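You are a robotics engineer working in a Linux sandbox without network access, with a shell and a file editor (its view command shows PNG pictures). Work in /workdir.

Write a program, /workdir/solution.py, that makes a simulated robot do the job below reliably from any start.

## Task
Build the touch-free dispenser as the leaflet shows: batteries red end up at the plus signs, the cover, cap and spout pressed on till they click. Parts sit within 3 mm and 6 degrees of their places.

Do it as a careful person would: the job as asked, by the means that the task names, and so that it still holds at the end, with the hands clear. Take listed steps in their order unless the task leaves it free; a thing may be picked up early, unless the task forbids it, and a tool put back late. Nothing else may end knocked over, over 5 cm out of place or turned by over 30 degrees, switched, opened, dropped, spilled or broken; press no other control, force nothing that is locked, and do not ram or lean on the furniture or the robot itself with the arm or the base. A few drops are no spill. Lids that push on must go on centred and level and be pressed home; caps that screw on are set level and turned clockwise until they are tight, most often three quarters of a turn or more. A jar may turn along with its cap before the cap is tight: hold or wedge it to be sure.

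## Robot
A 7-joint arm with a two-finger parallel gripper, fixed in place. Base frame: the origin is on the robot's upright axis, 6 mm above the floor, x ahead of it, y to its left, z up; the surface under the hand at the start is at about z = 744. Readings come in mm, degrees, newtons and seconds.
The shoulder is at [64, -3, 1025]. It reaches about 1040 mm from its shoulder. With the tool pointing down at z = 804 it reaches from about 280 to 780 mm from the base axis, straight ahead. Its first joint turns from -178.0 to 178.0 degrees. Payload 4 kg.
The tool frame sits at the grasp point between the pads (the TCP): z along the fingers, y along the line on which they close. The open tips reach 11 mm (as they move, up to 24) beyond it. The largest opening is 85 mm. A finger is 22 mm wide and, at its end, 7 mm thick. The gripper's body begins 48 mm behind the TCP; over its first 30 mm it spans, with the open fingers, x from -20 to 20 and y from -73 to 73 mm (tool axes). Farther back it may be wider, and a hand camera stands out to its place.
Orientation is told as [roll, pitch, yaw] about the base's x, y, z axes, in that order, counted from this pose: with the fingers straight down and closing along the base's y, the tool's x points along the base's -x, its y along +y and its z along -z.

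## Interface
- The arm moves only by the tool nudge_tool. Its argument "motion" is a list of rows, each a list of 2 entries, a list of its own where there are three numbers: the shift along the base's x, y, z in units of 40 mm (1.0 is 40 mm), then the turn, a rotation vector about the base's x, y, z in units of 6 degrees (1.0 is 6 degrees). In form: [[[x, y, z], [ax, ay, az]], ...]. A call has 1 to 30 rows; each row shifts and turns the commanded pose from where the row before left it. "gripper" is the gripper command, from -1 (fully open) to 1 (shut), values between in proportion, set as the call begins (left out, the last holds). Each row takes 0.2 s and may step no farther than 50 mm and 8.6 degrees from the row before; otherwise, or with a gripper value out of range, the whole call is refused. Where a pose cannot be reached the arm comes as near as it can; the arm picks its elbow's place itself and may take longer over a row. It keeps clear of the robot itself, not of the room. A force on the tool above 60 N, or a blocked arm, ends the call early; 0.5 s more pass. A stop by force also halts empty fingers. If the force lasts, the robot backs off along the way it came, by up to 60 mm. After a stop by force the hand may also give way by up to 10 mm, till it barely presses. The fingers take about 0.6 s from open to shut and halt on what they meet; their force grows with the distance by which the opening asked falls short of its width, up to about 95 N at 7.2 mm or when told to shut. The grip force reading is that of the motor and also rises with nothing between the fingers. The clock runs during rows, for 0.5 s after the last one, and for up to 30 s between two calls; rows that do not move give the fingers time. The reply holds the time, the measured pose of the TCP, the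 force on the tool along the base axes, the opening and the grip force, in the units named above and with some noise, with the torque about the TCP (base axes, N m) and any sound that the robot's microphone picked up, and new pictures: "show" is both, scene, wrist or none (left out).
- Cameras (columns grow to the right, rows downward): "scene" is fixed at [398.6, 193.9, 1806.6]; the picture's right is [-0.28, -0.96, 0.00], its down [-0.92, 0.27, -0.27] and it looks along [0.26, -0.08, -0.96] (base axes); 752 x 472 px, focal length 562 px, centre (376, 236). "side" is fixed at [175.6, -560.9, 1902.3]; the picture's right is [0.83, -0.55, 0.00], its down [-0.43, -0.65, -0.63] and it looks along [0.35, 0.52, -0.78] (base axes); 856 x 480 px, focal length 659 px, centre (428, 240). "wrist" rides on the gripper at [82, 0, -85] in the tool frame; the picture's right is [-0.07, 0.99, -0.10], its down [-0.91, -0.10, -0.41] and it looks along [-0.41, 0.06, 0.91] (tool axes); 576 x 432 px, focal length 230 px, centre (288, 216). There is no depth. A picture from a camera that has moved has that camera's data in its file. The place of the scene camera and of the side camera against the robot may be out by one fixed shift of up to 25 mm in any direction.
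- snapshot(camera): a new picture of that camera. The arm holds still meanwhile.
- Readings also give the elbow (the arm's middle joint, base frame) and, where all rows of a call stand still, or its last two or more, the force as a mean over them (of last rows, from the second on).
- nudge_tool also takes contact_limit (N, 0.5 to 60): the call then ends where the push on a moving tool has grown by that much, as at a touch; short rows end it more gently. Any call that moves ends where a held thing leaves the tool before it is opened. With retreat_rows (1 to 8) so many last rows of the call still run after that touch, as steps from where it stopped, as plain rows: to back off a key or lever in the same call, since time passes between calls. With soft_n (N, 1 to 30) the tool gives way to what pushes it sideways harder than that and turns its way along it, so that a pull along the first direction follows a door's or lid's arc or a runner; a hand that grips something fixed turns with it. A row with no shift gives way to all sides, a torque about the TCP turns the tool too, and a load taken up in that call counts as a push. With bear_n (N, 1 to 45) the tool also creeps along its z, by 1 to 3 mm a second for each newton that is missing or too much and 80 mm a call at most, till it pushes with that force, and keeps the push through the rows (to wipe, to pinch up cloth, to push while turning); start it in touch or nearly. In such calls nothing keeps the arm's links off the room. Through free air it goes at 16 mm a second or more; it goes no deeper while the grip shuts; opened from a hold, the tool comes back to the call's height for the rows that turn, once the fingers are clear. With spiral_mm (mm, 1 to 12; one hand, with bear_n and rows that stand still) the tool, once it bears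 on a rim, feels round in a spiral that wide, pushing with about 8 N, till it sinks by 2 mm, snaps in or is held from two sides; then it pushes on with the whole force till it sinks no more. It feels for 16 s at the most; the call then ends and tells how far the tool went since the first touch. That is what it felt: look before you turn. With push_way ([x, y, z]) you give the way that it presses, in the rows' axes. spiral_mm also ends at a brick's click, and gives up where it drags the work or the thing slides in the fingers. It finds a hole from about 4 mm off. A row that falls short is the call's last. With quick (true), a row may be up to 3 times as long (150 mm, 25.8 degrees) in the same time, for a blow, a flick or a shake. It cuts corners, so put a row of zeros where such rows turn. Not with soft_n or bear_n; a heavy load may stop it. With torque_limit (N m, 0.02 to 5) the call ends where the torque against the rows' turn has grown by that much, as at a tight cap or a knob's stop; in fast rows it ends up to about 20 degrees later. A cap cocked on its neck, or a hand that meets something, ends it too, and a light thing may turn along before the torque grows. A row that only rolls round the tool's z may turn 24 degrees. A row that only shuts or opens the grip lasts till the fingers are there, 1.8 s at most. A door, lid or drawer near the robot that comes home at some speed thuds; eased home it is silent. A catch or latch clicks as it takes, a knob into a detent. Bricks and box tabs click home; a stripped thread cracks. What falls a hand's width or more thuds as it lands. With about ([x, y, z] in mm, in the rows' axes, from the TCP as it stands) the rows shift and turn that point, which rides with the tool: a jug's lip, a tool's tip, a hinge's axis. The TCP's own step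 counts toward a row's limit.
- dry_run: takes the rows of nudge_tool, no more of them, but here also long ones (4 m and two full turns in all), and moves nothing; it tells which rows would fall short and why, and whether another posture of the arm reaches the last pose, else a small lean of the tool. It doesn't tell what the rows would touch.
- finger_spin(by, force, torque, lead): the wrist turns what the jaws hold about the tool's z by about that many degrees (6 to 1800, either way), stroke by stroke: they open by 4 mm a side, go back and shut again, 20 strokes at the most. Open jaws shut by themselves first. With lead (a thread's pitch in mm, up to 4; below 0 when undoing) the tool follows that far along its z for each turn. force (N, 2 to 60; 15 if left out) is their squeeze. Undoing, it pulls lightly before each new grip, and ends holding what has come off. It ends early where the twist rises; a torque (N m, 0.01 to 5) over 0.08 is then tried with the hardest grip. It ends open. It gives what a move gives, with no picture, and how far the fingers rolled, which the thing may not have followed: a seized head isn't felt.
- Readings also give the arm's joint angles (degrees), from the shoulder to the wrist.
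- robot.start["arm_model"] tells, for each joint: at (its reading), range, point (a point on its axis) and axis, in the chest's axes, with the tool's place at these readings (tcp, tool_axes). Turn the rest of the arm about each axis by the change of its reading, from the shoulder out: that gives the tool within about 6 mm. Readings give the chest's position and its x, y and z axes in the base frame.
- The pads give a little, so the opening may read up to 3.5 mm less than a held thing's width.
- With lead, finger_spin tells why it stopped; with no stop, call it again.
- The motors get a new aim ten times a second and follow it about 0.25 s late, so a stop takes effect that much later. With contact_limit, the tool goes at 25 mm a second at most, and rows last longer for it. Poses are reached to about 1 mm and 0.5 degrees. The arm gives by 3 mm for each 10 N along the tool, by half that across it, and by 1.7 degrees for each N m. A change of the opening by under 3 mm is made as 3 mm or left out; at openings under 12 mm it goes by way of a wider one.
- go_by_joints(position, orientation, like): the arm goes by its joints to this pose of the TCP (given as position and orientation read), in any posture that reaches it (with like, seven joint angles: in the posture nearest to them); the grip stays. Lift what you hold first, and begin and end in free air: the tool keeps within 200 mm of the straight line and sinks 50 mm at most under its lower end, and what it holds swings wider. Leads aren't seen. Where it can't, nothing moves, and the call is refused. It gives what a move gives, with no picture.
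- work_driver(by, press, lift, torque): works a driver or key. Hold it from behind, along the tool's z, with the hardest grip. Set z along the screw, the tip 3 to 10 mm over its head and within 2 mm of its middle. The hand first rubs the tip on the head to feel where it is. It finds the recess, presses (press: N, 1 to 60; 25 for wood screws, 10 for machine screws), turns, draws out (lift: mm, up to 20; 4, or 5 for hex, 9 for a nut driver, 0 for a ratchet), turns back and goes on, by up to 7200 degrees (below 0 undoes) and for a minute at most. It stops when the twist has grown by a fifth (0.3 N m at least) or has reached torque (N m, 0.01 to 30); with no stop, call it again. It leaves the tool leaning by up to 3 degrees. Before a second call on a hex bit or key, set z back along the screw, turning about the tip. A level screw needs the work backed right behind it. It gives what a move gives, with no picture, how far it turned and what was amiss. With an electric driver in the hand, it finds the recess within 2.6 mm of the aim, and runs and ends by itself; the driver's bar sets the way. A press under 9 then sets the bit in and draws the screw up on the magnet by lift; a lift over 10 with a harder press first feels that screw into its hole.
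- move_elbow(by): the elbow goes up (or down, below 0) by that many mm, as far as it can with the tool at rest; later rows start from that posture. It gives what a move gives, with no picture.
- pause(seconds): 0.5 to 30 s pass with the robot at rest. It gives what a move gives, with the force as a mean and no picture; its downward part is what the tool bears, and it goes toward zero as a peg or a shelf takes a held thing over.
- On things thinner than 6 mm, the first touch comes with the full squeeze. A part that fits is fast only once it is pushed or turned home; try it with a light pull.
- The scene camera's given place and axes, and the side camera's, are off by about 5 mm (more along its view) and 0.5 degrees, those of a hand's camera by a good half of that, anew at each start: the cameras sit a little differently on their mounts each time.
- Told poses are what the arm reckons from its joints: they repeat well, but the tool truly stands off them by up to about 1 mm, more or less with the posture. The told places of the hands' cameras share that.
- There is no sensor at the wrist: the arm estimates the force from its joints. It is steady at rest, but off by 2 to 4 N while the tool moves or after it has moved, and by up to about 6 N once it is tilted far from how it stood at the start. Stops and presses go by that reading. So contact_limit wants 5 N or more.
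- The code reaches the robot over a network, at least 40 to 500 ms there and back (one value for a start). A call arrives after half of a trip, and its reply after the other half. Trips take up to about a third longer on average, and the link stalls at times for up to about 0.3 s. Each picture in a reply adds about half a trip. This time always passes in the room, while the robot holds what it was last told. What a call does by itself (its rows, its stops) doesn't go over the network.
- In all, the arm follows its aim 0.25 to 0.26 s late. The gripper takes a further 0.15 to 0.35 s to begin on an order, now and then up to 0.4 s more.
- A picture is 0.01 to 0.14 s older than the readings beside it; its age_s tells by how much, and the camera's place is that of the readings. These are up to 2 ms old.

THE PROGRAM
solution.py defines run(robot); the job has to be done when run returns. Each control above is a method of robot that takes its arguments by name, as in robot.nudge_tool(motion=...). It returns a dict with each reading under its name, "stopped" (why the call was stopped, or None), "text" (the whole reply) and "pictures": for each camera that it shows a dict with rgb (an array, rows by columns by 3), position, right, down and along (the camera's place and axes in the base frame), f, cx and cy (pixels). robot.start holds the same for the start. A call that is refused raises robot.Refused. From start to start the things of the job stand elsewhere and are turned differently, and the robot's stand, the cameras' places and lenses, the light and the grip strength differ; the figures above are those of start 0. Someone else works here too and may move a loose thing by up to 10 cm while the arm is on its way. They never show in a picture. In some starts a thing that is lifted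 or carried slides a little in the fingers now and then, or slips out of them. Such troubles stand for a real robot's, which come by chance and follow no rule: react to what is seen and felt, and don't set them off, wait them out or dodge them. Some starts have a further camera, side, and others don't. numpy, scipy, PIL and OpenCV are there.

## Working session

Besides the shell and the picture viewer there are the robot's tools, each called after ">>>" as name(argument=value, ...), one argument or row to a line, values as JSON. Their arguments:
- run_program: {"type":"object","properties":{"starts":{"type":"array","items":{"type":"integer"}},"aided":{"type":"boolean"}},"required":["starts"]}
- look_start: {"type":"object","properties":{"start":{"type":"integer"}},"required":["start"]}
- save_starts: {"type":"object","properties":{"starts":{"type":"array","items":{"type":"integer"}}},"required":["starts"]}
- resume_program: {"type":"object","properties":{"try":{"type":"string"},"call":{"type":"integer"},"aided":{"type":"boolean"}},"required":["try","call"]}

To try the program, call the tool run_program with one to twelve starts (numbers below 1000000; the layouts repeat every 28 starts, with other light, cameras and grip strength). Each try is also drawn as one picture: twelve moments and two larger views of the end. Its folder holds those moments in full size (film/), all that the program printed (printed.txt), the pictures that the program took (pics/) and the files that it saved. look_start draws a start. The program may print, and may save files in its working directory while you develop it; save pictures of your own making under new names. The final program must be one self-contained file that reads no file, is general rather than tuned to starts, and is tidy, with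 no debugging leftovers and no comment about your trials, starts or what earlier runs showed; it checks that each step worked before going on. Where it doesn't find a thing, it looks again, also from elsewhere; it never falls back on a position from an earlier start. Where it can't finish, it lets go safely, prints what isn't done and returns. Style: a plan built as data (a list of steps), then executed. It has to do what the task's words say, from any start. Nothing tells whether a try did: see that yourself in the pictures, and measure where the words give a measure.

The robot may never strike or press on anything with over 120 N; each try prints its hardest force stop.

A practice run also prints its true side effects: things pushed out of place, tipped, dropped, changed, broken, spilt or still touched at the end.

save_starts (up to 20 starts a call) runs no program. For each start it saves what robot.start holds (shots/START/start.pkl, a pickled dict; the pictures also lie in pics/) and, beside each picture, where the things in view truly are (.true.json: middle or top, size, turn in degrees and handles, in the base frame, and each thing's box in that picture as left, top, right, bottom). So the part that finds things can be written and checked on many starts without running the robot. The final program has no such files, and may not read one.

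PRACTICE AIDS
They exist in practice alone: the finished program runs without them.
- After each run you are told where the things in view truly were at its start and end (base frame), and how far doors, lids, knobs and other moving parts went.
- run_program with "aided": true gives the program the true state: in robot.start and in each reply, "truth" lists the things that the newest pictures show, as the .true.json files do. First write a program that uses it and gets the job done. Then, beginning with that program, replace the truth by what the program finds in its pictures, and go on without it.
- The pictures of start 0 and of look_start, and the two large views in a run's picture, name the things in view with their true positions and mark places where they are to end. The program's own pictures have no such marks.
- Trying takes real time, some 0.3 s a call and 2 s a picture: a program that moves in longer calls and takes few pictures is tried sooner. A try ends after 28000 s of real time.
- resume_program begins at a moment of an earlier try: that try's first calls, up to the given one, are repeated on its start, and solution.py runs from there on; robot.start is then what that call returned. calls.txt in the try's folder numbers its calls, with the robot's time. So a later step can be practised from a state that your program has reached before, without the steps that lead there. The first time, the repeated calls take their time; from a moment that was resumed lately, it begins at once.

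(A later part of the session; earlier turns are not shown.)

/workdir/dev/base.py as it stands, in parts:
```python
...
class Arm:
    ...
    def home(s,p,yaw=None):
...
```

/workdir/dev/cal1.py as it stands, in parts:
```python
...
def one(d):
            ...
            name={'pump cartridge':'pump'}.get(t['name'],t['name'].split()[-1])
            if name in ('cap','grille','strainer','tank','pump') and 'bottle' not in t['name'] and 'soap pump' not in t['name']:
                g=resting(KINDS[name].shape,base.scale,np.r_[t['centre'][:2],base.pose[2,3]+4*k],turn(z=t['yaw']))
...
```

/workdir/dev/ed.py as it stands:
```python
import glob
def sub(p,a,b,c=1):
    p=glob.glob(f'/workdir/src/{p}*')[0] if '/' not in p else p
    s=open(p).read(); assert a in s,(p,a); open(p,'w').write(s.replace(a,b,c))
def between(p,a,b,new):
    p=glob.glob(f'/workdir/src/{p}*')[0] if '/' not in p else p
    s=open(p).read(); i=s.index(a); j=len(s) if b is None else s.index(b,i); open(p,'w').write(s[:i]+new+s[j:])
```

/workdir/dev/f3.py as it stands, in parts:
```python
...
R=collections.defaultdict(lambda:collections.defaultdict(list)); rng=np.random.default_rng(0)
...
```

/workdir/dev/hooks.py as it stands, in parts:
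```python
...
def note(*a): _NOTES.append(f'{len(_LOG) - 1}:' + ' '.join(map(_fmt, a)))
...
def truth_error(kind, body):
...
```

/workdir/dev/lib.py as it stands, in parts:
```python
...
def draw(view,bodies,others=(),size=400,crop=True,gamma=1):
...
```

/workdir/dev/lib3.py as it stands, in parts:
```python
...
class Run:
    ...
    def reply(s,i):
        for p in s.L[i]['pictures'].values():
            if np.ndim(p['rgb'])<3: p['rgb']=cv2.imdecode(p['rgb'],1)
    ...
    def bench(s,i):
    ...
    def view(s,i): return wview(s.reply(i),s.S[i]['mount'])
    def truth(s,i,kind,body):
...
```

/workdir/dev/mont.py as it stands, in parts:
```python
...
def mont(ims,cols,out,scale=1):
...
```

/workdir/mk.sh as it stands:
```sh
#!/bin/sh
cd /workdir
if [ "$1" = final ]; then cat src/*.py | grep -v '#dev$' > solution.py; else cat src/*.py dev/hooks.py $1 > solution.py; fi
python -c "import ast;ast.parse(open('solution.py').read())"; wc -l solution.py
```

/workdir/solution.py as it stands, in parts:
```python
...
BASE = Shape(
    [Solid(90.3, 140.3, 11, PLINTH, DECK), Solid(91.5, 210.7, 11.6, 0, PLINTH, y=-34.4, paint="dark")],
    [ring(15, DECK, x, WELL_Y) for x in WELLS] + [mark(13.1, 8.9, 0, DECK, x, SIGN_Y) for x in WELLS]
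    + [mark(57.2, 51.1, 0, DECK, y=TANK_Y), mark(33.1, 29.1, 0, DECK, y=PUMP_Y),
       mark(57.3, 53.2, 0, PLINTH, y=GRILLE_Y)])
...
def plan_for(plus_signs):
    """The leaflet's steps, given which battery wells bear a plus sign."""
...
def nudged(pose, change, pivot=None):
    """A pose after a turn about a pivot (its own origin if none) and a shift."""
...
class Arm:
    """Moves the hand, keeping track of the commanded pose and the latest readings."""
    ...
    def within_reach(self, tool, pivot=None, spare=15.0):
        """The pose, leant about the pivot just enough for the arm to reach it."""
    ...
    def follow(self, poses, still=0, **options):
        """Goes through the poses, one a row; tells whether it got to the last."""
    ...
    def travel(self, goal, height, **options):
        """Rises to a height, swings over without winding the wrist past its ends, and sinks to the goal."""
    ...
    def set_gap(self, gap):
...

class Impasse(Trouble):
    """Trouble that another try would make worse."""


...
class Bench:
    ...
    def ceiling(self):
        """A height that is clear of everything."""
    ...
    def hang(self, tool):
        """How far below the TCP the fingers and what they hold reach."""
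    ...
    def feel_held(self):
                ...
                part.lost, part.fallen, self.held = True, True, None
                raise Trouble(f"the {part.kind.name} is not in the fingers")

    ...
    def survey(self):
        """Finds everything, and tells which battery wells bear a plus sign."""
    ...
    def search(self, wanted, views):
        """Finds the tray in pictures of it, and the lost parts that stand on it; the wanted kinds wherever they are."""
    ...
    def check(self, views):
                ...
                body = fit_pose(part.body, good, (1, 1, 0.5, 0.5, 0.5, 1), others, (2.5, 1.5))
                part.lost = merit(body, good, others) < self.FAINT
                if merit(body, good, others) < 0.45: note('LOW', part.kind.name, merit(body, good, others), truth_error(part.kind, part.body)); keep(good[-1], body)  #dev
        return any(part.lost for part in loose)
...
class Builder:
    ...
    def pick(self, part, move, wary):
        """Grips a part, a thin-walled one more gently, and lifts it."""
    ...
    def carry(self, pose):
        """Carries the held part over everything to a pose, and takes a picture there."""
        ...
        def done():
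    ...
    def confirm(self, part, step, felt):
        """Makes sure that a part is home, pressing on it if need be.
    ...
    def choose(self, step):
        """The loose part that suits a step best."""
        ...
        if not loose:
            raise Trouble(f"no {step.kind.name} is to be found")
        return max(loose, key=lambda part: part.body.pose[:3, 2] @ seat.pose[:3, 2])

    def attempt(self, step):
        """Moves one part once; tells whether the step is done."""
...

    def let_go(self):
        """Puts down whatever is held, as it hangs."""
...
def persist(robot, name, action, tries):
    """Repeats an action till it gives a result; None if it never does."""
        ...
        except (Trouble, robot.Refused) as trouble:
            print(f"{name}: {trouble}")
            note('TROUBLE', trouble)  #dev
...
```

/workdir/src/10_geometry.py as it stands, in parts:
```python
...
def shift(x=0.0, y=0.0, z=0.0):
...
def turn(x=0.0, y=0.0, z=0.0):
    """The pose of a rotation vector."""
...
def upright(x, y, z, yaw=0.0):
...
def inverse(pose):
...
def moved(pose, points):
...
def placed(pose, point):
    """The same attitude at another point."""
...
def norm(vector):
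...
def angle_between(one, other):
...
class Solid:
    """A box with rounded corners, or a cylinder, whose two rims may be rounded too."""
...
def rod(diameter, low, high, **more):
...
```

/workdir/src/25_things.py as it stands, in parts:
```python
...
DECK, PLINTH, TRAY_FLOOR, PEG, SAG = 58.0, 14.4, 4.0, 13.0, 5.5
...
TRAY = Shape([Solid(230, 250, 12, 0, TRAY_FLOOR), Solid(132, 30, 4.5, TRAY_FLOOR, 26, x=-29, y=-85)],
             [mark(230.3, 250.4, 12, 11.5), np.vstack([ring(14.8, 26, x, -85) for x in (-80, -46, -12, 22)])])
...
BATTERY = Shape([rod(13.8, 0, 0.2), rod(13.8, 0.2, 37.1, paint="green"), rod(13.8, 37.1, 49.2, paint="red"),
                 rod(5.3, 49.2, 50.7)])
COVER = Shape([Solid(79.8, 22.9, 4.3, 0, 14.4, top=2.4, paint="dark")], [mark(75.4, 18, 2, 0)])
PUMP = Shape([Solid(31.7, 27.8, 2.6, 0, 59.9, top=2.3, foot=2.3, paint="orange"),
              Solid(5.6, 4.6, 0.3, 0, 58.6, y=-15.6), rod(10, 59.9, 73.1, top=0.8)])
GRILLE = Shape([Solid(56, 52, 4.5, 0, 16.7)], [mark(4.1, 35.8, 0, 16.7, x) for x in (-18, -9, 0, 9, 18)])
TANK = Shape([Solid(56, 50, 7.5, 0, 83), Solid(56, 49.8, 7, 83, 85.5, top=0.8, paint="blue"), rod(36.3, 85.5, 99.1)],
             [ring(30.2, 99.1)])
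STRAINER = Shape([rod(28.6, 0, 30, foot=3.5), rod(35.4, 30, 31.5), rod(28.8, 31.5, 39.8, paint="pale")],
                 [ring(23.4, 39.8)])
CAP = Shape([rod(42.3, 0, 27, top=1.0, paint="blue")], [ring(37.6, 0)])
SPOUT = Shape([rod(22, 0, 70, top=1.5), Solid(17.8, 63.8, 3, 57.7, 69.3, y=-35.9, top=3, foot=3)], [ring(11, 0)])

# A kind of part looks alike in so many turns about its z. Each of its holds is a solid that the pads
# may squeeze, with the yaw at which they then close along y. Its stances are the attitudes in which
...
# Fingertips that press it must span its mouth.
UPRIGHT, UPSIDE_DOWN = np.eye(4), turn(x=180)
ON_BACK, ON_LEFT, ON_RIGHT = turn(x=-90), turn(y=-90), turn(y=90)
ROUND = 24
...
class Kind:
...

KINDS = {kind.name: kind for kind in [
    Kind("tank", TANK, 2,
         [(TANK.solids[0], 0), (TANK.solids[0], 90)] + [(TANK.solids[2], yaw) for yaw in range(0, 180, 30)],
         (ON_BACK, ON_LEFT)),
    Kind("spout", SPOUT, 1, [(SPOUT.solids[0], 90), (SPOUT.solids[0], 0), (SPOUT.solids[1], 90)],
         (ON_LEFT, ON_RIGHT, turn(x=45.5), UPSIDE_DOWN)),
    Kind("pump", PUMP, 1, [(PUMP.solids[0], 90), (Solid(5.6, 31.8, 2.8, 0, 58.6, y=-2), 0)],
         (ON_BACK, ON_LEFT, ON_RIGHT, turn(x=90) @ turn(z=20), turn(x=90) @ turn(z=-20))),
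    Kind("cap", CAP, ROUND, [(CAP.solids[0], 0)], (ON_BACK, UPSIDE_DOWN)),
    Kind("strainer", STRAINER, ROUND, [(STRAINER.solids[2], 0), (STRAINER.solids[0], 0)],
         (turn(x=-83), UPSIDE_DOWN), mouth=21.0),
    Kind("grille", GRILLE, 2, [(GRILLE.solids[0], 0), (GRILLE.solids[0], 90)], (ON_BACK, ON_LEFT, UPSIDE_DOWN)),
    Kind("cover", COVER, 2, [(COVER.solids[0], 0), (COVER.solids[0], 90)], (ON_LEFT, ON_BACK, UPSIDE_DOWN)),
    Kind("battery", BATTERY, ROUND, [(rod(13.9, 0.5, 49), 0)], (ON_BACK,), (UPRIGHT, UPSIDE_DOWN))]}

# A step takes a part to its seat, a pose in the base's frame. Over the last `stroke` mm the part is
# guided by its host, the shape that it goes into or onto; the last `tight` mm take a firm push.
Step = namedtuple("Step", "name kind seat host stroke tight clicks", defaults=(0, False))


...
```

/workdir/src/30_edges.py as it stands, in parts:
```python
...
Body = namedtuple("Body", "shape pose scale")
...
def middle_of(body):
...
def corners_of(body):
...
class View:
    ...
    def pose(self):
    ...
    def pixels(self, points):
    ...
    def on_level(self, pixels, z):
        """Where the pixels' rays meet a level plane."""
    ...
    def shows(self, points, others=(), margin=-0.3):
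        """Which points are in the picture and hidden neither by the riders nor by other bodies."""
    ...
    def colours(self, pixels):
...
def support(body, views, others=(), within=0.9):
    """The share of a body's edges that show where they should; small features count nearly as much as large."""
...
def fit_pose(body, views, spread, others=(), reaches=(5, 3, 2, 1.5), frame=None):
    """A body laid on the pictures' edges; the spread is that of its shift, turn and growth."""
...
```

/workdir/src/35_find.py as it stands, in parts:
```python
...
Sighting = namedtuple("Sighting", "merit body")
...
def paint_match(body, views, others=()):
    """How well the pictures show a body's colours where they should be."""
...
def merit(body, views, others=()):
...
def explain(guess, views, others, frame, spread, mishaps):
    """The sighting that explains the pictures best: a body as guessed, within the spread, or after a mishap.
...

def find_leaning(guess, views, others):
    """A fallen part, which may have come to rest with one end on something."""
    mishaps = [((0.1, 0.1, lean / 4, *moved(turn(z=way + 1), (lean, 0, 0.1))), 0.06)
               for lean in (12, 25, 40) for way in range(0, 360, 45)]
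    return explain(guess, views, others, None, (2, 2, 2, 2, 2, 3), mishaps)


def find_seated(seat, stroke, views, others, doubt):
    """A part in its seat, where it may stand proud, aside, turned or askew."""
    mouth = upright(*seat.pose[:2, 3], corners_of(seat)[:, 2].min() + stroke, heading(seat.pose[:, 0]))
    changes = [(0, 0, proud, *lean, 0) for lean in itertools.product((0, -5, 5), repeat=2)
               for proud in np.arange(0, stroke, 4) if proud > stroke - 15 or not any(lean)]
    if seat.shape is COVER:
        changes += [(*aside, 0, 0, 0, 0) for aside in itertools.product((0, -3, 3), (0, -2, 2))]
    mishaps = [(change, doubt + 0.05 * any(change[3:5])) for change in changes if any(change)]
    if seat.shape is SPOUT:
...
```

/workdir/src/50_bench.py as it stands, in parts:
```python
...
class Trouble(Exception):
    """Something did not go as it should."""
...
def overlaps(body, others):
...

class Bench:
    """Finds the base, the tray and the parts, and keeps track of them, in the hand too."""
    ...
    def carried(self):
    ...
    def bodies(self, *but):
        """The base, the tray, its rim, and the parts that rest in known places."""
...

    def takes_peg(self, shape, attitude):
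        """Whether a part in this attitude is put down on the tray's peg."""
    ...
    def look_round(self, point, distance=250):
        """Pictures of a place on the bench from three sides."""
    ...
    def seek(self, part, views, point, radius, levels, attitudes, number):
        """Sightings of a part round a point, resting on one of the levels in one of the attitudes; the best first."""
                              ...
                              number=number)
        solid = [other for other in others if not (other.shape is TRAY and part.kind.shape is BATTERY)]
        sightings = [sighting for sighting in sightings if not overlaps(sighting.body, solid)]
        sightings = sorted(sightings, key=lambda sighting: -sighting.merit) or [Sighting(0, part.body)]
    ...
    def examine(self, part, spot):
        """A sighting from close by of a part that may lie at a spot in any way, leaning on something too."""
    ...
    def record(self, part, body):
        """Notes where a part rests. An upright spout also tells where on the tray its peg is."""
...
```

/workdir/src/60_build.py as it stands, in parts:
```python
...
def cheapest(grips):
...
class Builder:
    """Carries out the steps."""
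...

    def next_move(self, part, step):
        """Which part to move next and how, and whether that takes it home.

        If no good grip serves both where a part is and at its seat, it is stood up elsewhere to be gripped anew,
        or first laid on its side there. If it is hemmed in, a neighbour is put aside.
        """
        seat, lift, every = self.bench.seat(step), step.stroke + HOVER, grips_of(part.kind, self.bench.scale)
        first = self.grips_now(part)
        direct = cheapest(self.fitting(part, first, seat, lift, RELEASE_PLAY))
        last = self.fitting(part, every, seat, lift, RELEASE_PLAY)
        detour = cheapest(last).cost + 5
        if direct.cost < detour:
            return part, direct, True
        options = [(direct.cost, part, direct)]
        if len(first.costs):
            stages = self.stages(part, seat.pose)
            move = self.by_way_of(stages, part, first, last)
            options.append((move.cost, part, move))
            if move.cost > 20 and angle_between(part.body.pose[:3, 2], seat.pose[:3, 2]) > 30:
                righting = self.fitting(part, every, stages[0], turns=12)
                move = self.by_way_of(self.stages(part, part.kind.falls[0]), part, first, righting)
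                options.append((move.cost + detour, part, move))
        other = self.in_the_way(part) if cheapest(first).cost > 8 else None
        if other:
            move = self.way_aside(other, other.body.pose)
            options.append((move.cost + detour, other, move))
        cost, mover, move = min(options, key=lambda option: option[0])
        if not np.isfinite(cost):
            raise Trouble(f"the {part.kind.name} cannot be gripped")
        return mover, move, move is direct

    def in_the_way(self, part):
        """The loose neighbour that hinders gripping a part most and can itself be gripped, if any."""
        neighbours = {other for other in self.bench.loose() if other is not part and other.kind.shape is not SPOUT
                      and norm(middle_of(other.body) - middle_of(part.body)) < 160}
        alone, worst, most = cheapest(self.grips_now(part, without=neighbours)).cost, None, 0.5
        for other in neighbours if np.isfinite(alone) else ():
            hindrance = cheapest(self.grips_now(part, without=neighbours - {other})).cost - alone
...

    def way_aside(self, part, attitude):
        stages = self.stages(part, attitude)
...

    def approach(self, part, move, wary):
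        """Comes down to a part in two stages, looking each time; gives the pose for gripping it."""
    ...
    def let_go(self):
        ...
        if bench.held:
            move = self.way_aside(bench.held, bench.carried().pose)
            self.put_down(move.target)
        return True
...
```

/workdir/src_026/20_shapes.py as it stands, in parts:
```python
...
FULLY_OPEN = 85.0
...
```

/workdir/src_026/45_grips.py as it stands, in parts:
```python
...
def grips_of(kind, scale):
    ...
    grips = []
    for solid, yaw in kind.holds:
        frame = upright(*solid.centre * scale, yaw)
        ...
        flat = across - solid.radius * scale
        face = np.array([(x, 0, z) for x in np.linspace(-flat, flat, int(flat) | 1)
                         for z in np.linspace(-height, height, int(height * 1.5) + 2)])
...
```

View /workdir/v/cr.png

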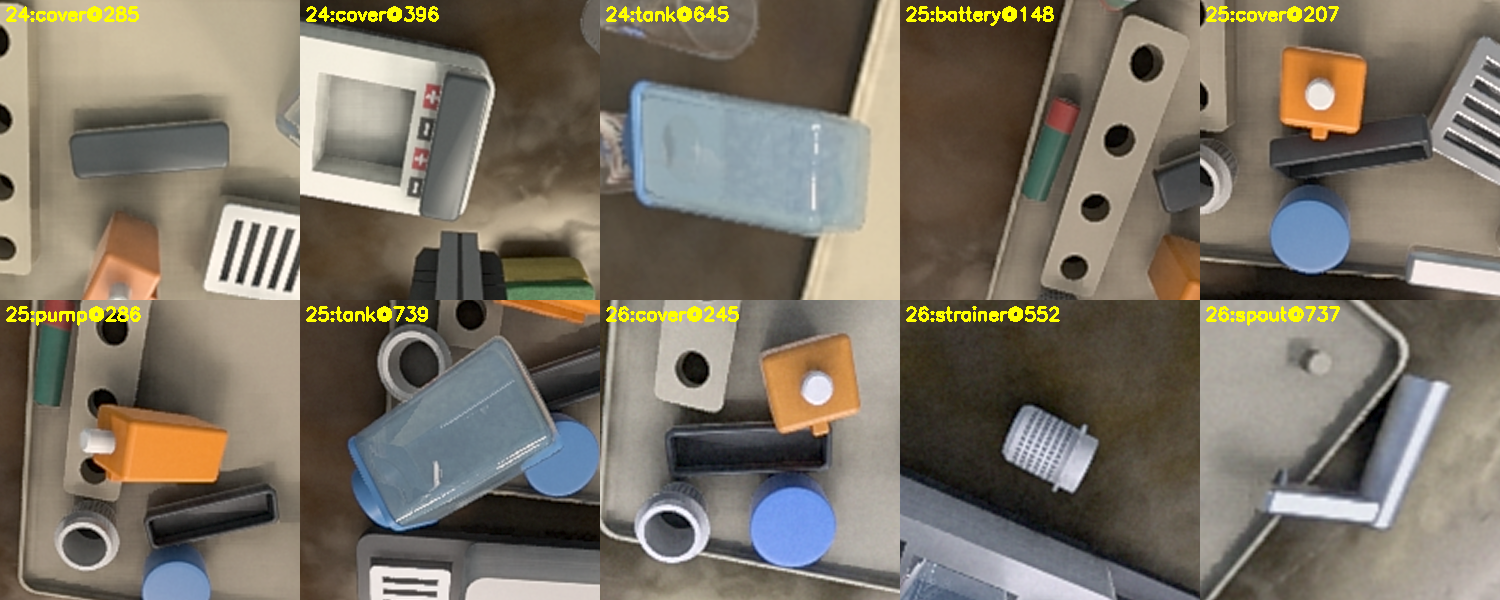

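```bash
cd /workdir && export OMP_NUM_THREADS=1 PYTHONPATH=$PYTHONPATH:dev && cat > /tmp/e.py <<'E'
from ed import *
between('25','# A kind of part','UPRIGHT, UPSIDE_DOWN =','''# A hold is a place that the pads may squeeze: its frame, in which they close along y, and its half sizes.
Hold = namedtuple("Hold", "frame half")


def sides(solid, yaw=0):
    half = solid.half[[1, 0, 2] if yaw == 90 else [0, 1, 2]]
    return Hold(upright(*solid.centre, yaw), half - (solid.radius, 0, 0))


def ends(solid):
    return Hold(shift(*solid.centre) @ turn(x=90), solid.half[[0, 2, 1]] - solid.radius * np.array([0.3, 0, 0.3]))


# A kind of part looks alike in so many turns about its z. Its stances are the attitudes in which it stands
# on the tray, its falls those in which it may lie; it is turned over by way of the first fall.
# Fingertips that press it must span its mouth.
''')
between('25','KINDS = {','# A step takes','''KINDS = {kind.name: kind for kind in [
    Kind("tank", TANK, 2,
         [sides(TANK.solids[0]), sides(TANK.solids[0], 90), *(sides(TANK.solids[2], yaw) for yaw in range(0, 180, 30))],
         (ON_BACK, ON_LEFT), mouth=28.0),
    Kind("spout", SPOUT, 1, [sides(SPOUT.solids[0], 90), sides(SPOUT.solids[0]), sides(SPOUT.solids[1], 90)],
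         (ON_LEFT, ON_RIGHT, turn(x=45.5), UPSIDE_DOWN)),
    Kind("pump", PUMP, 1, [sides(PUMP.solids[0], 90), sides(Solid(5.6, 31.8, 2.8, 0, 58.6, y=-2))],
         (ON_BACK, ON_LEFT, ON_RIGHT, turn(x=90) @ turn(z=20), turn(x=90) @ turn(z=-20))),
    Kind("cap", CAP, ROUND, [sides(CAP.solids[0]), ends(CAP.solids[0])], (ON_BACK, UPSIDE_DOWN)),
    Kind("strainer", STRAINER, ROUND, [sides(STRAINER.solids[2]), sides(STRAINER.solids[0]), ends(rod(22, 0, 39.8))],
         (turn(x=-84), UPSIDE_DOWN), mouth=21.0),
    Kind("grille", GRILLE, 2, [sides(GRILLE.solids[0]), sides(GRILLE.solids[0], 90), ends(GRILLE.solids[0])],
         (ON_BACK, ON_LEFT, UPSIDE_DOWN)),
    Kind("cover", COVER, 2, [sides(COVER.solids[0]), sides(COVER.solids[0], 90), ends(COVER.solids[0])],
         (ON_LEFT, ON_BACK, UPSIDE_DOWN)),
    Kind("battery", BATTERY, ROUND, [sides(rod(13.9, 0.5, 49)), ends(rod(13.8, 0, 50.7))],
         (ON_BACK,), (UPRIGHT, UPSIDE_DOWN))]}

''')
between('45','    for solid, yaw in kind.holds:','        face = np.array','''    for frame, half in kind.holds:
        frame, (flat, width, height) = placed(frame, frame[:3, 3] * scale), half * scale
        if 2 * width > FULLY_OPEN - 4.5:
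            continue
''')
between('35','def find_leaning','def find_seated','''def find_leaning(guess, views, others):
    """A fallen part, which may have come to rest on something: it is tipped, slid and rolled while that fits better."""
    mishaps = [((*np.roll((slide, 0.1, 0.1), axis), *np.roll((tip, 0.1, 0.1), axis)), 0.01) for axis in range(3)
               for slide, tip in [(0.1, tip) for tip in (-30, -12, 12, 30)] + [(slide, 0.1) for slide in (-12, -5, 5, 12)]]
    mishaps += [((0.1, 0.1, 0.1, 0.1, 0.1, roll), 0.01) for roll in (-90, 90, 180)]
    best = Sighting(0, guess)
    for _ in range(6):
        frame = placed(best.body.pose, middle_of(best.body))
        best, before = explain(best.body, views, others, frame, (2, 2, 2, 2, 2, 2), mishaps), best
        if best.merit < before.merit + 0.02:
            break
    return best


''')
between('60','    def next_move','    def in_the_way','''    def next_move(self, part, step):
        """Which part to move next and how, and whether that takes it home.

        If it has toppled, or no good grip serves both where it is and at its seat, it is put down elsewhere
        to be gripped anew. If it is hemmed in, a neighbour is put aside first.
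        """
        seat, lift, every = self.bench.seat(step), step.stroke + HOVER, grips_of(part.kind, self.bench.scale)
        toppled = angle_between(part.body.pose[:3, 2], seat.pose[:3, 2]) > 45
        first = self.grips_now(part)
        direct = cheapest(self.fitting(part, first, seat, lift, RELEASE_PLAY))
        last = self.fitting(part, every, seat, lift, RELEASE_PLAY)
        detour = cheapest(last).cost + 5
        if direct.cost < detour and not toppled:
            return part, direct, True
        options = [(direct.cost + 30 * toppled, part, direct)]
        if len(first.costs):
            stages = self.stages(part, seat.pose)
            move = self.by_way_of(stages, part, first, last)
            options.append((move.cost, part, move))
            if toppled and move.cost > 20:
                move = self.way_onto_side(part, first, self.fitting(part, every, stages[0], turns=12))
                options.append((move.cost + detour, part, move))
        other = self.in_the_way(part) if cheapest(first).cost > 8 else None
        if other:
            move = self.way_aside(other)
            options.append((move.cost + detour, other, move))
        cost, mover, move = min(options, key=lambda option: option[0])
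        if not np.isfinite(cost):
            raise Trouble(f"the {part.kind.name} cannot be gripped")
        return mover, move, move is direct

    def way_onto_side(self, part, first, righting):
        """A move that lays a toppled part ready for one of the righting grips, or else just out in the open."""
        move = self.by_way_of(self.stages(part, part.kind.falls[0]), part, first, righting)
        return move if np.isfinite(move.cost) else self.way_aside(part, toll=40)

''')
between('60','    def way_aside','    def approach','''    def way_aside(self, part, toll=0):
        """The best move that puts a part down elsewhere, the same way up or nearly."""
        ups = np.array([(part.body.pose @ turn(z=360 * number / part.kind.turns))[2] for number in range(part.kind.turns)])
        attitude = max(part.kind.stances + part.kind.falls, key=lambda attitude: (ups @ attitude[2]).max())
        grips = self.grips_now(part)
        moves = [cheapest(self.fitting(part, grips, stage)) for stage in self.stages(part, attitude)]
        return min((move._replace(cost=move.cost + toll) for move in moves), key=lambda move: move.cost)

''')
sub('60','''            move = self.way_aside(bench.held, bench.carried().pose)
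            self.put_down(move.target)''','''            move = self.way_aside(bench.held)
            if move.target is None:
                raise Trouble(f"the {bench.held.kind.name} cannot be put down")
            self.put_down(move.target)''')
E
python /tmp/e.py; ./mk.sh; cat > dev/hu.py <<'E'
from lib3 import *
import time
from multiprocessing import Pool
def pics(r,i,n=3):
    out=[]
    while len(out)<n:
        if 'wrist' in r.L[i]['pictures']: out.append(i)
        i-=1
    return out[::-1]
def one(a):
    s,name,i=a; r=Run(28,s); idx=pics(r,i); b=r.bench(idx[-1]); V=[r.view(j) for j in idx]
    p=[p for p in b.parts if p.kind.name==name and p.lost][-1]
    t=r.truth(idx[-1],p.kind,Body(p.kind.shape,shift(*V[-1].on_level(V[-1].centre,b.floor)),1)); c=np.array(t['centre'])
    b.look_round=lambda *a:V; t0=time.time()
    S=b.seek(p,V,c,230,[2,DECK],p.kind.stances+p.kind.falls,6); rank=[(k,round(x.merit,2)) for k,x in enumerate(S) if norm((middle_of(x.body)-c)[:2])<30][:1]; t1=time.time()
    f,body=b.examine(p,c+(5,-5,0)); t2=time.time()
    out=f'{a} far {rank} top {S[0].merit:.2f} | {f:.2f} err {(c-middle_of(body)).round(1)} tilt {angle_between(body.pose[:3,2],(0,0,1)):.0f}/{t["tilt"]} cpu {t1-t0:.0f},{t2-t1:.0f}'
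    if f>.5:
        b.record(p,body); B=Builder(b); sp=[np.array(l.split('[')[1].split(']')[0].split(),float) for l in r.N if ':spot' in l and int(l.split(':')[0])>=i] or [np.r_[(b.arm.shoulder+400*b.arm.facing)[:2],b.floor]]
        b.free_spot=lambda:sp[0]
        try: m=B.next_move(p,[x for x in r.steps.values() if x.kind is p.kind][0]); out+=f' -> {m[0].kind.name} {m[1].cost:.1f} w{m[1].width:.0f} tilt {angle_between(m[1].target[:3,2],(0,0,1)):.0f} {m[2]}'
        except Trouble as e: out+=' '+str(e)
        out+=f' {time.time()-t2:.0f}s'
    return out
C=[(24,'cover',285),(24,'tank',646),(25,'battery',148),(25,'cover',207),(25,'pump',286),(25,'tank',739),(26,'cover',245),(26,'strainer',552),(26,'spout',746),(26,'pump',320),(26,'cap',618),(24,'battery',146),(25,'grille',661),(24,'pump',431)]
if len(sys.argv)>1: C=[c for c in C if c[1] in sys.argv[1:]]
with Pool(2) as P: print('\n'.join(P.map(one,C,1)).replace('np.float64',''))
E
time python dev/hu.py
```

```text
1802 solution.py
(24, 'cover', 285) far [(0, (0.85))] top 0.85 | 0.85 err [ 0.8 -0.8  1.8] tilt 180/0 cpu 20,20 -> cover 43.8 w22 tilt 180 False 12s
(24, 'tank', 646) far [] top 0.20 | 0.30 err [-16.5 -32.6 -16.9] tilt 85/100 cpu 20,25
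(25, 'battery', 148) far [(0, (0.85))] top 0.85 | 0.84 err [ 0.4 -0.3  3.2] tilt 88/90 cpu 7,16 the battery cannot be gripped 2s
(25, 'cover', 207) far [(5, (0.54))] top 0.67 | 0.78 err [2.  1.4 7.9] tilt 83/126 cpu 21,22 -> pump 1.0 w31 tilt 0 False 31s
(25, 'pump', 286) far [(0, (0.53))] top 0.53 | 0.83 err [-0.3 -0.4  1.3] tilt 57/56 cpu 35,45 -> pump 5.8 w31 tilt 0 False 6s
(25, 'tank', 739) far [(2, (0.24))] top 0.24 | 0.34 err [-2.3  0.8  3.2] tilt 84/99 cpu 15,23
(26, 'cover', 245) far [(0, (0.76))] top 0.76 | 0.87 err [ 0.7 -1.4  0.1] tilt 174/180 cpu 23,26 -> cover 45.7 w78 tilt 180 False 15s
(26, 'strainer', 552) far [(0, (0.86))] top 0.86 | 0.87 err [ 0.1 -0.6  0.6] tilt 84/85 cpu 6,20 -> strainer 41.2 w39 tilt 84 False 28s
(26, 'spout', 746) far [(10, (0.49))] top 0.63 | 0.79 err [ 1.4  1.  20.5] tilt 98/90 cpu 31,31 -> spout 21.3 w21 tilt 90 False 17s
(26, 'pump', 320) far [(0, (0.71))] top 0.71 | 0.89 err [ 0.6 -0.9  0.1] tilt 82/81 cpu 34,39 -> pump 13.3 w31 tilt 0 False 7s
(26, 'cap', 618) far [(0, (0.97))] top 0.97 | 0.96 err [ 0.1 -1.  -1.1] tilt 179/180 cpu 6,13 -> cap 19.7 w41 tilt 90 False 8s
(24, 'battery', 146) far [(0, (0.94))] top 0.94 | 0.93 err [ 0.6 -0.5 -0.2] tilt 87/90 cpu 7,13 -> battery 20.4 w13 tilt 0 False 8s
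(25, 'grille', 661) far [(0, (1.0))] top 1.00 | 0.99 err [ 0.5  0.  -0. ] tilt 3/0 cpu 18,9 -> grille 4.8 w54 tilt 0 True 2s
(24, 'pump', 431) far [(0, (0.91))] top 0.91 | 0.91 err [-0.2 -0.7  1.4] tilt 92/90 cpu 34,32 -> pump 11.1 w30 tilt 90 False 9s
real	6m45.387s
user	12m30.066s
sys	0m2.066s
```

```bash
cd /workdir && export OMP_NUM_THREADS=1 PYTHONPATH=$PYTHONPATH:dev && cat > /tmp/a.py <<'E'
from lib3 import *
def pics(r,i,n=3):
    out=[]
    while len(out)<n:
        if 'wrist' in r.L[i]['pictures']: out.append(i)
        i-=1
    return out[::-1]
ims=[]
for s,i in ((24,648),(25,739)):
    r=Run(28,s); idx=pics(r,i); b=r.bench(idx[-1]); V=[r.view(j) for j in idx]; p=[p for p in b.parts if p.kind.name=='tank'][0]
    t=[t for j in idx for t in r.L[j]['truth'] if t['name']=='soap tank'][0]; print(idx,t); o=b.bodies(p); R=[]
    for yaw in range(0,360,10):
        for roll in (0,90,15,-15,75,105):
            body=Body(TANK,turn(z=yaw)@turn(x=t['tilt'])@turn(z=roll),b.scale); body=body._replace(pose=shift(*(t['centre']-middle_of(body)))@body.pose)
            body=fit_pose(body,V,(1,1,1,3,3,3),o,(4,2.5,1.5)); R.append((support(body,V,o),paint_match(body,V,o),yaw,roll,body))
    R.sort(key=lambda x:-x[0]); print([np.round(x[:4],2).tolist() for x in R[:3]])
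    ims+=[draw(v,[R[0][4]],size=250,crop=8,gamma=.7) for v in V]
mont(ims,6,'v/kv.png')
for n,s,i,true in ((28,24,285,'up'),(28,26,245,'down'),(27,12,72,'down'),(28,25,286,'down'),(28,25,19,'up'),(28,26,19,'up'),(27,12,19,'up'),(28,26,64,'up'),(28,25,66,'up')):
    r=Run(n,s); idx=pics(r,i); b=r.bench(idx[-1]+1); V=[r.view(j) for j in idx]; p=[p for p in b.parts if p.kind.name=='cover'][0]
    t=[t for j in idx for t in r.L[j]['truth'] if t['name']=='battery cover'][0]; o=b.bodies(p); out=[]
    for att in (UPRIGHT,UPSIDE_DOWN):
        x=b.seek(p,V,np.array(t['centre']),20,[2],[att],3)[0].body
        top=middle_of(x)+(0,0,7); line=top+np.linspace(-25,25,11)[:,None]*x.pose[:3,0]
        prof=[np.mean([v.colours(v.pixels(line+y*x.pose[:3,1])).mean() for v in V]) for y in (-10,-6,-3,0,3,6,10)]
        out+=[round(float(z),2) for z in (support(x,V,o),support(x,V,o,.5),corners_of(x)[:,2].min()-b.floor)]
    print(s,i,true,t['tilt'],out,np.round(prof))
E
python /tmp/a.py
```

```text
[643, 645, 647] {'name': 'soap tank', 'centre': [742.0, 269.0, 775.0], 'size': [53.0, 47.0, 94.0], 'yaw': 81.0, 'tilt': 100, 'foot_top_z': [740.0, 810.0]}
[[0.64, 0.7, 190.0, 90.0], [0.64, 0.02, 0.0, 90.0], [0.58, 0.86, 190.0, 15.0]]
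[735, 737, 739] {'name': 'soap tank', 'centre': [298.0, -496.0, 795.0], 'size': [54.0, 48.0, 95.0], 'yaw': 59.0, 'tilt': 99, 'foot_top_z': [753.0, 837.0]}
[[0.73, 0.86, 220.0, 105.0], [0.72, 0.79, 220.0, 15.0], [0.66, 0.54, 220.0, 0.0]]
24 285 up 0 [0.84, 0.55, 1.12, 0.85, 0.6, 2.18] [52. 64. 64. 64. 65. 67. 85.]
26 245 down 180 [0.71, 0.48, 0.41, 0.76, 0.5, 1.55] [61. 54. 36. 25. 17. 13. 47.]Traceback (most recent call last):
  File "/tmp/a.py", line 21, in <module>
    t=[t for j in idx for t in r.L[j]['truth'] if t['name']=='battery cover'][0]; o=b.bodies(p); out=[]
      ~~~~~~~~~~~~~~~~~~~~~~~~~~~~~~~~~~~~~~~~~~~~~~~~~~~~~~~~~~~~~~~~~~~~~~~^^^
IndexError: list index out of range
```

View /workdir/v/kv.png

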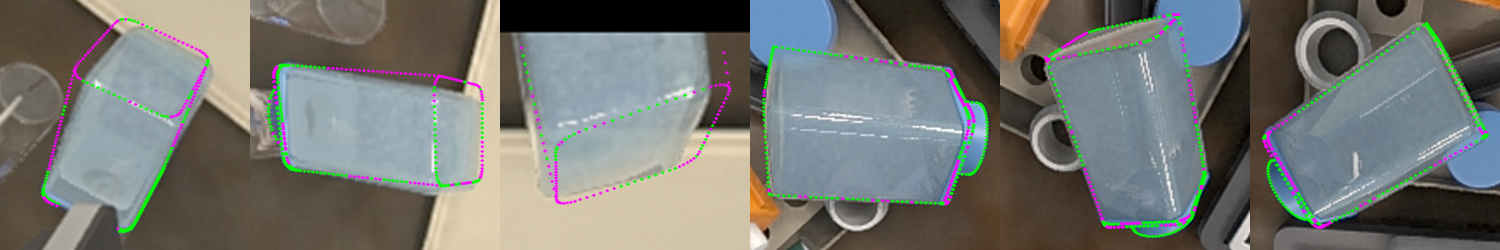

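```bash
cd /workdir && export OMP_NUM_THREADS=1 PYTHONPATH=$PYTHONPATH:dev && cat > /tmp/e.py <<'E'
from ed import *
between('35','def edge_count','def level_grid','')
between('50','    def hunt','    def record','''    def seek_fallen(self, part, views, point, radius):
        """Sightings of a part that may lie in any way round a point, leaning on something too; the best first."""
        guesses, others = [], self.bodies(part)
        for _, body in self.seek(part, views, point, radius, [2, 14, DECK], part.kind.stances + part.kind.falls, 5):
            if not any(norm(middle_of(body) - middle_of(other)) < 20
                       and angle_between(body.pose[:3, 2], other.pose[:3, 2]) < 30 for other in guesses):
                guesses.append(body)
        sightings = [find_leaning(body, views, others) for body in guesses[:8]]
        return sorted(sightings, key=lambda sighting: -sighting.merit - 0.015 * sighting.body.pose[2, 2])

    def hunt(self, part):
        """Seeks a part round where it was last, then all over the bench. Each find is checked from close by."""
        arm = self.arm
        places = [middle_of(body) for body in (part.body, self.base, self.tray)]
        places += [arm.shoulder + moved(turn(z=bearing), arm.facing) * 430 for bearing in (-35, 0, 35)]
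        for place in places:
            for found, body in self.seek_fallen(part, self.look_round(place), place, 200)[:2]:
                if found > self.DOUBTFUL:
                    found, body = self.seek_fallen(part, self.look_round(middle_of(body), 170), middle_of(body), 30)[0]
                    note('EXAMINE', part.kind.name, middle_of(body), [found], found, truth_error(part.kind, body), angle_between(body.pose[:3, 2], (0, 0, 1)))  #dev
                if found > self.SURE + 0.08:
                    self.record(part, body)
                    return

''')
E
python /tmp/e.py; ./mk.sh; cat > dev/hu2.py <<'E'
from lib3 import *
import time
from multiprocessing import Pool
def pics(r,i,n=3):
    out=[]
    while len(out)<n:
        if 'wrist' in r.L[i]['pictures']: out.append(i)
        i-=1
    return out[::-1]
def one(a):
    n,s,name,i,rad=a; r=Run(n,s)
    if n==26: r.start=Run(27,12).start
    idx=pics(r,i); b=r.bench(idx[-1]); V=[r.view(j) for j in idx]
    p=[p for p in b.parts if p.kind.name==name and p.lost][-1]
    b.arm.read(r.L[idx[1]]); pl=V[1].on_level(V[1].pixels(moved(b.arm.pose,b.arm.camera+300*turn(y=-12)[:3,2])),b.floor+30); t0=time.time()
    S=b.seek_fallen(p,V,pl,rad); out=f'{a} {time.time()-t0:.0f}s'
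    for f,body in S[:4]:
        t=[t for t in (r.truth(j,p.kind,body) for j in idx) if t][0]; e=t['centre']-middle_of(body)
        out+=f' | {f:.2f} '+(f'{e.round().astype(int).tolist()} t{angle_between(body.pose[:3,2],(0,0,1)):.0f}/{t["tilt"]}' if norm(e)<40 else f'ph{corners_of(body)[:,2].min()-b.floor:.0f}')
    return out
C=[(26,12,'spout',296,200),(26,12,'spout',322,200),(26,12,'spout',329,200),(26,12,'spout',335,200),(28,26,'spout',745,200),(28,26,'spout',759,30),(28,24,'tank',655,200),(28,25,'tank',705,200),(28,25,'cover',193,200),(28,25,'cover',200,30),(28,25,'pump',279,200),(28,26,'cover',232,200)]
if len(sys.argv)>1: C=[c for c in C if c[2] in sys.argv[1:]]
if __name__=='__main__':
  with Pool(2) as P: print('\n'.join(P.map(one,C,1)))
E
time python dev/hu2.py
```

```text
1798 solution.py
(26, 12, 'spout', 296, 200) 75s | 0.73 ph-12 | 0.64 ph-8 | 0.56 ph62 | 0.57 ph55
(26, 12, 'spout', 322, 200) 64s | 0.84 [0, 0, 0] t179/179 | 0.70 ph58 | 0.63 ph56 | 0.64 ph13
(26, 12, 'spout', 329, 200) 67s | 1.00 ph40 | 0.57 ph25 | 0.54 ph61 | 0.55 ph-9
(26, 12, 'spout', 335, 200) 75s | 1.00 ph-30 | 0.67 ph-6 | 0.59 ph49 | 0.57 ph9
(28, 26, 'spout', 745, 200) 77s | 0.84 ph54 | 0.83 [0, -2, 4] t92/90 | 0.70 ph-11 | 0.62 ph15
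(28, 26, 'spout', 759, 30) 45s | 0.85 ph-11 | 0.75 ph-19 | 0.69 ph0 | 0.56 ph40
(28, 24, 'tank', 655, 200) 53s | 0.27 ph-0 | 0.18 ph-7 | 0.13 ph54 | 0.12 ph-1
(28, 25, 'tank', 705, 200) 77s | 0.47 ph-20 | 0.43 ph-20 | 0.42 [5, -11, 9] t82/99 | 0.26 ph2
(28, 25, 'cover', 193, 200) 63s | 0.96 ph-1 | 0.95 ph-1 | 0.94 ph2 | 0.78 ph45
(28, 25, 'cover', 200, 30) 44s | 0.82 ph10 | 0.81 ph39 | 0.79 ph-5 | 0.79 ph67
(28, 25, 'pump', 279, 200) 94s | 0.88 [-1, -1, 2] t56/56 | 0.88 [-1, -1, 2] t56/56 | 0.79 [0, 10, 10] t130/56 | 0.52 [-3, 5, -27] t101/56
(28, 26, 'cover', 232, 200) 61s | 0.90 [3, -3, 3] t13/180 | 0.87 ph70 | 0.87 ph69 | 0.81 ph2
real	6m46.065s
user	13m9.889s
sys	0m1.775s
```

```bash
cd /workdir && export OMP_NUM_THREADS=1 PYTHONPATH=$PYTHONPATH:dev && cat > /tmp/e.py <<'E'
from ed import *
sub('50','class Bench:','''def distance_between(one, other):
    """How far two bodies are apart; negative if one reaches into the other."""
    return min(body.shape.distance(moved(inverse(body.pose) @ pose, shape.edges[:, :3] * scale) / body.scale).min()
               for body, (shape, pose, scale) in ((one, other), (other, one)))


class Bench:''')
between('50','    def seek_fallen','    def hunt','''    def seek_fallen(self, part, views, point, radius):
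        """Sightings of a part that may lie in any way round a point, leaning on something too; the best first."""
        def gap(body):
            return min(corners_of(body)[:, 2].min() - self.floor,
                       *(distance_between(body, other) for other in self.solid_for(part)))

        guesses, others = [], self.bodies(part)
        for _, body in self.seek(part, views, point, radius, [2, 14, DECK], part.kind.stances + part.kind.falls, 5):
            alike = any(norm(middle_of(body) - middle_of(other)) < 20
                        and angle_between(body.pose[:3, 2], other.pose[:3, 2]) < 30 for other in guesses)
            if len(guesses) < 8 and not alike and -12 < gap(body) < 16:
                guesses.append(body)
        sightings = [sighting for body in guesses for sighting in find_leaning(body, views, others)
                     if -4 < gap(sighting.body) < 6
                     and sum(view.shows(corners_of(sighting.body), others).mean() for view in views) > 1.4]
        return sorted(sightings, key=lambda sighting: -sighting.merit - 0.015 * sighting.body.pose[2, 2])

''')
sub('50','''        solid = [other for other in others if not (other.shape is TRAY and part.kind.shape is BATTERY)]
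        sightings = [sighting for sighting in sightings if not overlaps(sighting.body, solid)]''',
'''        sightings = [sighting for sighting in sightings if not overlaps(sighting.body, self.solid_for(part))]''')
sub('50','    def takes_peg','''    def solid_for(self, part):
        """The bodies that a loose part cannot reach into; batteries stand in the tray's holes."""
        return [body for body in self.bodies(part) if not (body.shape is TRAY and part.kind.shape is BATTERY)]

    def takes_peg''')
between('35','def find_leaning','def find_seated','''def find_leaning(guess, views, others):
    """Ever better sightings of a fallen part, which is tipped, slid and rolled in case it rests on something."""
    changes = [np.insert(np.full(5, 0.1), axis, size * sign) for sign in (-1, 1)
               for axis, sizes in enumerate([(5, 12)] * 3 + [(12, 30)] * 2 + [(12, 30, 90, 180)]) for size in sizes]
    best, before = Sighting(merit(guess, views, others), guess), -1.0
    while best.merit > before + 0.02:
        yield best
        before, frame = best.merit, placed(best.body.pose, middle_of(best.body))
        best = explain(best.body, views, others, frame, (2,) * 6, [(change, 0.01) for change in changes])


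''')
between('50','        for place in places:\n            for found','    def record','''        for place in places:
            for distance, radius, enough in ((250, 200, self.FAINT + 0.1), (170, 30, self.SURE + 0.05)):
                sightings = self.seek_fallen(part, self.look_round(place, distance), place, radius)
                if sightings: note('EXAMINE', part.kind.name, middle_of(sightings[0].body), [radius], sightings[0].merit, truth_error(part.kind, sightings[0].body), angle_between(sightings[0].body.pose[:3, 2], (0, 0, 1)), sightings[0].merit)  #dev
                if not sightings or sightings[0].merit < enough:
                    break
                place = middle_of(sightings[0].body)
            else:
                self.record(part, sightings[0].body)
                return

''')
E
python /tmp/e.py; ./mk.sh; sed -i 's/    for f,body in S\[:4\]:/    S=[x for k,x in enumerate(S) if all(norm(middle_of(x.body)-middle_of(y.body))>15 or angle_between(x.body.pose[:3,2],y.body.pose[:3,2])>40 for y in S[:k])]\n    for f,body in S[:3]:/' dev/hu2.py; time python dev/hu2.py
```

```text
1813 solution.py
(26, 12, 'spout', 296, 200) 68s | 0.56 ph9 | 0.51 ph61 | 0.42 ph14
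(26, 12, 'spout', 322, 200) 60s | 0.85 [0, 0, 1] t179/179
(26, 12, 'spout', 329, 200) 70s | 0.49 ph51 | 0.47 ph13 | 0.43 ph15
(26, 12, 'spout', 335, 200) 66s | 0.48 ph61 | 0.44 ph1 | 0.43 ph-1
(28, 26, 'spout', 745, 200) 66s | 0.73 [0, -2, 2] t92/90 | 0.54 ph-0 | 0.52 ph-1
(28, 26, 'spout', 759, 30) 47s | 0.35 ph13
(28, 24, 'tank', 655, 200) 49s | 0.19 ph9 | 0.19 ph9 | 0.12 ph6
(28, 25, 'tank', 705, 200) 32s | 0.20 ph55
(28, 25, 'cover', 193, 200) 57s | 0.73 [-2, 0, 6] t18/126 | 0.67 [-2, 0, 4] t152/126 | 0.54 ph12
(28, 25, 'cover', 200, 30) 39s | 0.71 ph18 | 0.68 ph18 | 0.55 ph14
(28, 25, 'pump', 279, 200) 90s | 0.87 [-1, -1, 2] t56/56 | 0.80 [0, 9, 12] t131/56 | 0.51 ph-1
(28, 26, 'cover', 232, 200) 52s | 0.70 [2, -3, 2] t1/180 | 0.66 [-15, -8, -28] t90/180 | 0.63 ph12
real	5m59.899s
user	11m31.987s
sys	0m1.509s
```

```bash
cd /workdir && export OMP_NUM_THREADS=1 PYTHONPATH=$PYTHONPATH:dev && cat > /tmp/e.py <<'E'
from ed import *
sub('50','((250, 200, self.FAINT + 0.1)','((250, 230, self.FAINT + 0.1)')
sub('50','class Impasse','''class Slip(Trouble):
    """A part has left the fingers."""


class Impasse''')
sub('50','raise Trouble(f"the {part.kind.name} is not in the fingers")','raise Slip(f"the {part.kind.name} is not in the fingers")')
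sub('50','''                part.lost = merit(body, good, others) < self.FAINT
''','''                found = merit(body, good, others)
                part.lost = found < (self.DOUBTFUL if len(good) > 1 else self.FAINT)
                if len(good) > 1 and found > self.SURE:
                    self.record(part, body)
''')
sub('60','raise Trouble(f"no {step.kind.name} is to be found")','raise Impasse(f"no {step.kind.name} is to be found")')
sub('50','"""Trouble that another try would make worse."""','"""Trouble that another try would not mend."""')
between('60','    def attempt','    def let_go','''    def rise(self):
        """Takes the empty hand straight up, over everything, and opens it."""
        arm = self.arm
        arm.travel(arm.within_reach(placed(arm.aim, np.r_[arm.aim[:2, 3], self.bench.ceiling() + 30])), 0)
        arm.set_gap(FULLY_OPEN)

    def attempt(self, step):
        """Moves one part once; tells whether the step is done. A part that slips over its seat may have dropped in."""
        bench = self.bench
        astray = any(part.lost for part in bench.parts) and not bench.held
        if astray:
            self.rise()
            bench.search([step.kind], bench.look_round(middle_of(bench.tray)))
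        part, move, home = self.next_move(bench.held or self.choose(step), step)
        note('==', step.name, part.kind.name, move.cost, home, 'lean', angle_between(move.pick[:3, 2], (0, 0, -1)), 'w', move.width, 't', self.arm.reply['t'])  #dev
        if not bench.held:
            self.pick(part, move, wary=not astray)
        if not home:
            self.put_down(move.target)
            return False
        try:
            felt = self.insert(step, move.target)
        except Slip:
            if norm((part.body.pose - move.target)[:2, 3]) > 20:
                raise
            self.rise()
            felt = False
        self.confirm(part, step, felt)
        return True

''')
E
python /tmp/e.py; cat > dev/t_drop.py <<'E'
def _run(robot):
    bench = Bench(Arm(robot)); builder = Builder(bench); arm = bench.arm
    rng = np.random.default_rng(int(abs(robot.start['position'][0]) * 10))
    plan = plan_for(bench.survey()); armed = [False]; carry = builder.carry
    def dropping(pose):
        if armed[0]:
            armed[0] = False; part = bench.held; how = rng.choice(['low', 'way', 'way', 'seat'])
            high = how == 'way'; f = rng.uniform(0.2, 0.8) * high
            p = arm.aim[:3, 3] * (1 - f) + (pose @ bench.grip)[:3, 3] * f
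            p[2] = bench.ceiling() + bench.hang(arm.aim) if high else p[2] + 15
            w = rng.uniform(0, 6.28)
            if how == 'seat': carry(pose)
            else: arm.travel(arm.within_reach(nudged(placed(arm.aim, p), (0, 0, 0, *10 * np.array([np.cos(w), np.sin(w)]), 0))), p[2])
            part.body = bench.carried(); arm.set_gap(bench.width + 8); arm.follow([], still=6)
            part.lost, part.fallen, bench.held = True, True, None
            note('DROPPED', part.kind.name, how, truth_error(part.kind, part.body))
            raise Slip('practice drop')
        return carry(pose)
    builder.carry = dropping; done = set()
    for step in plan:
        if step.host is not BASE and step.host not in done: continue
        armed[0] = step.name not in ('battery 2', 'battery 4')
        ok = persist(robot, step.name, lambda: builder.attempt(step), 8)
        note('RESULT', step.name, ok)
        if ok: done.add(step.kind.shape)
        else:
            persist(robot, 'x', builder.let_go, 2)
            bench.parts = [p for p in bench.parts if not (p.lost and p.fallen)]
E
./mk.sh dev/t_drop.py; sed -i 's/print(f"{name}: {trouble}")/pass/' solution.py
```

```text
1860 solution.py
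```

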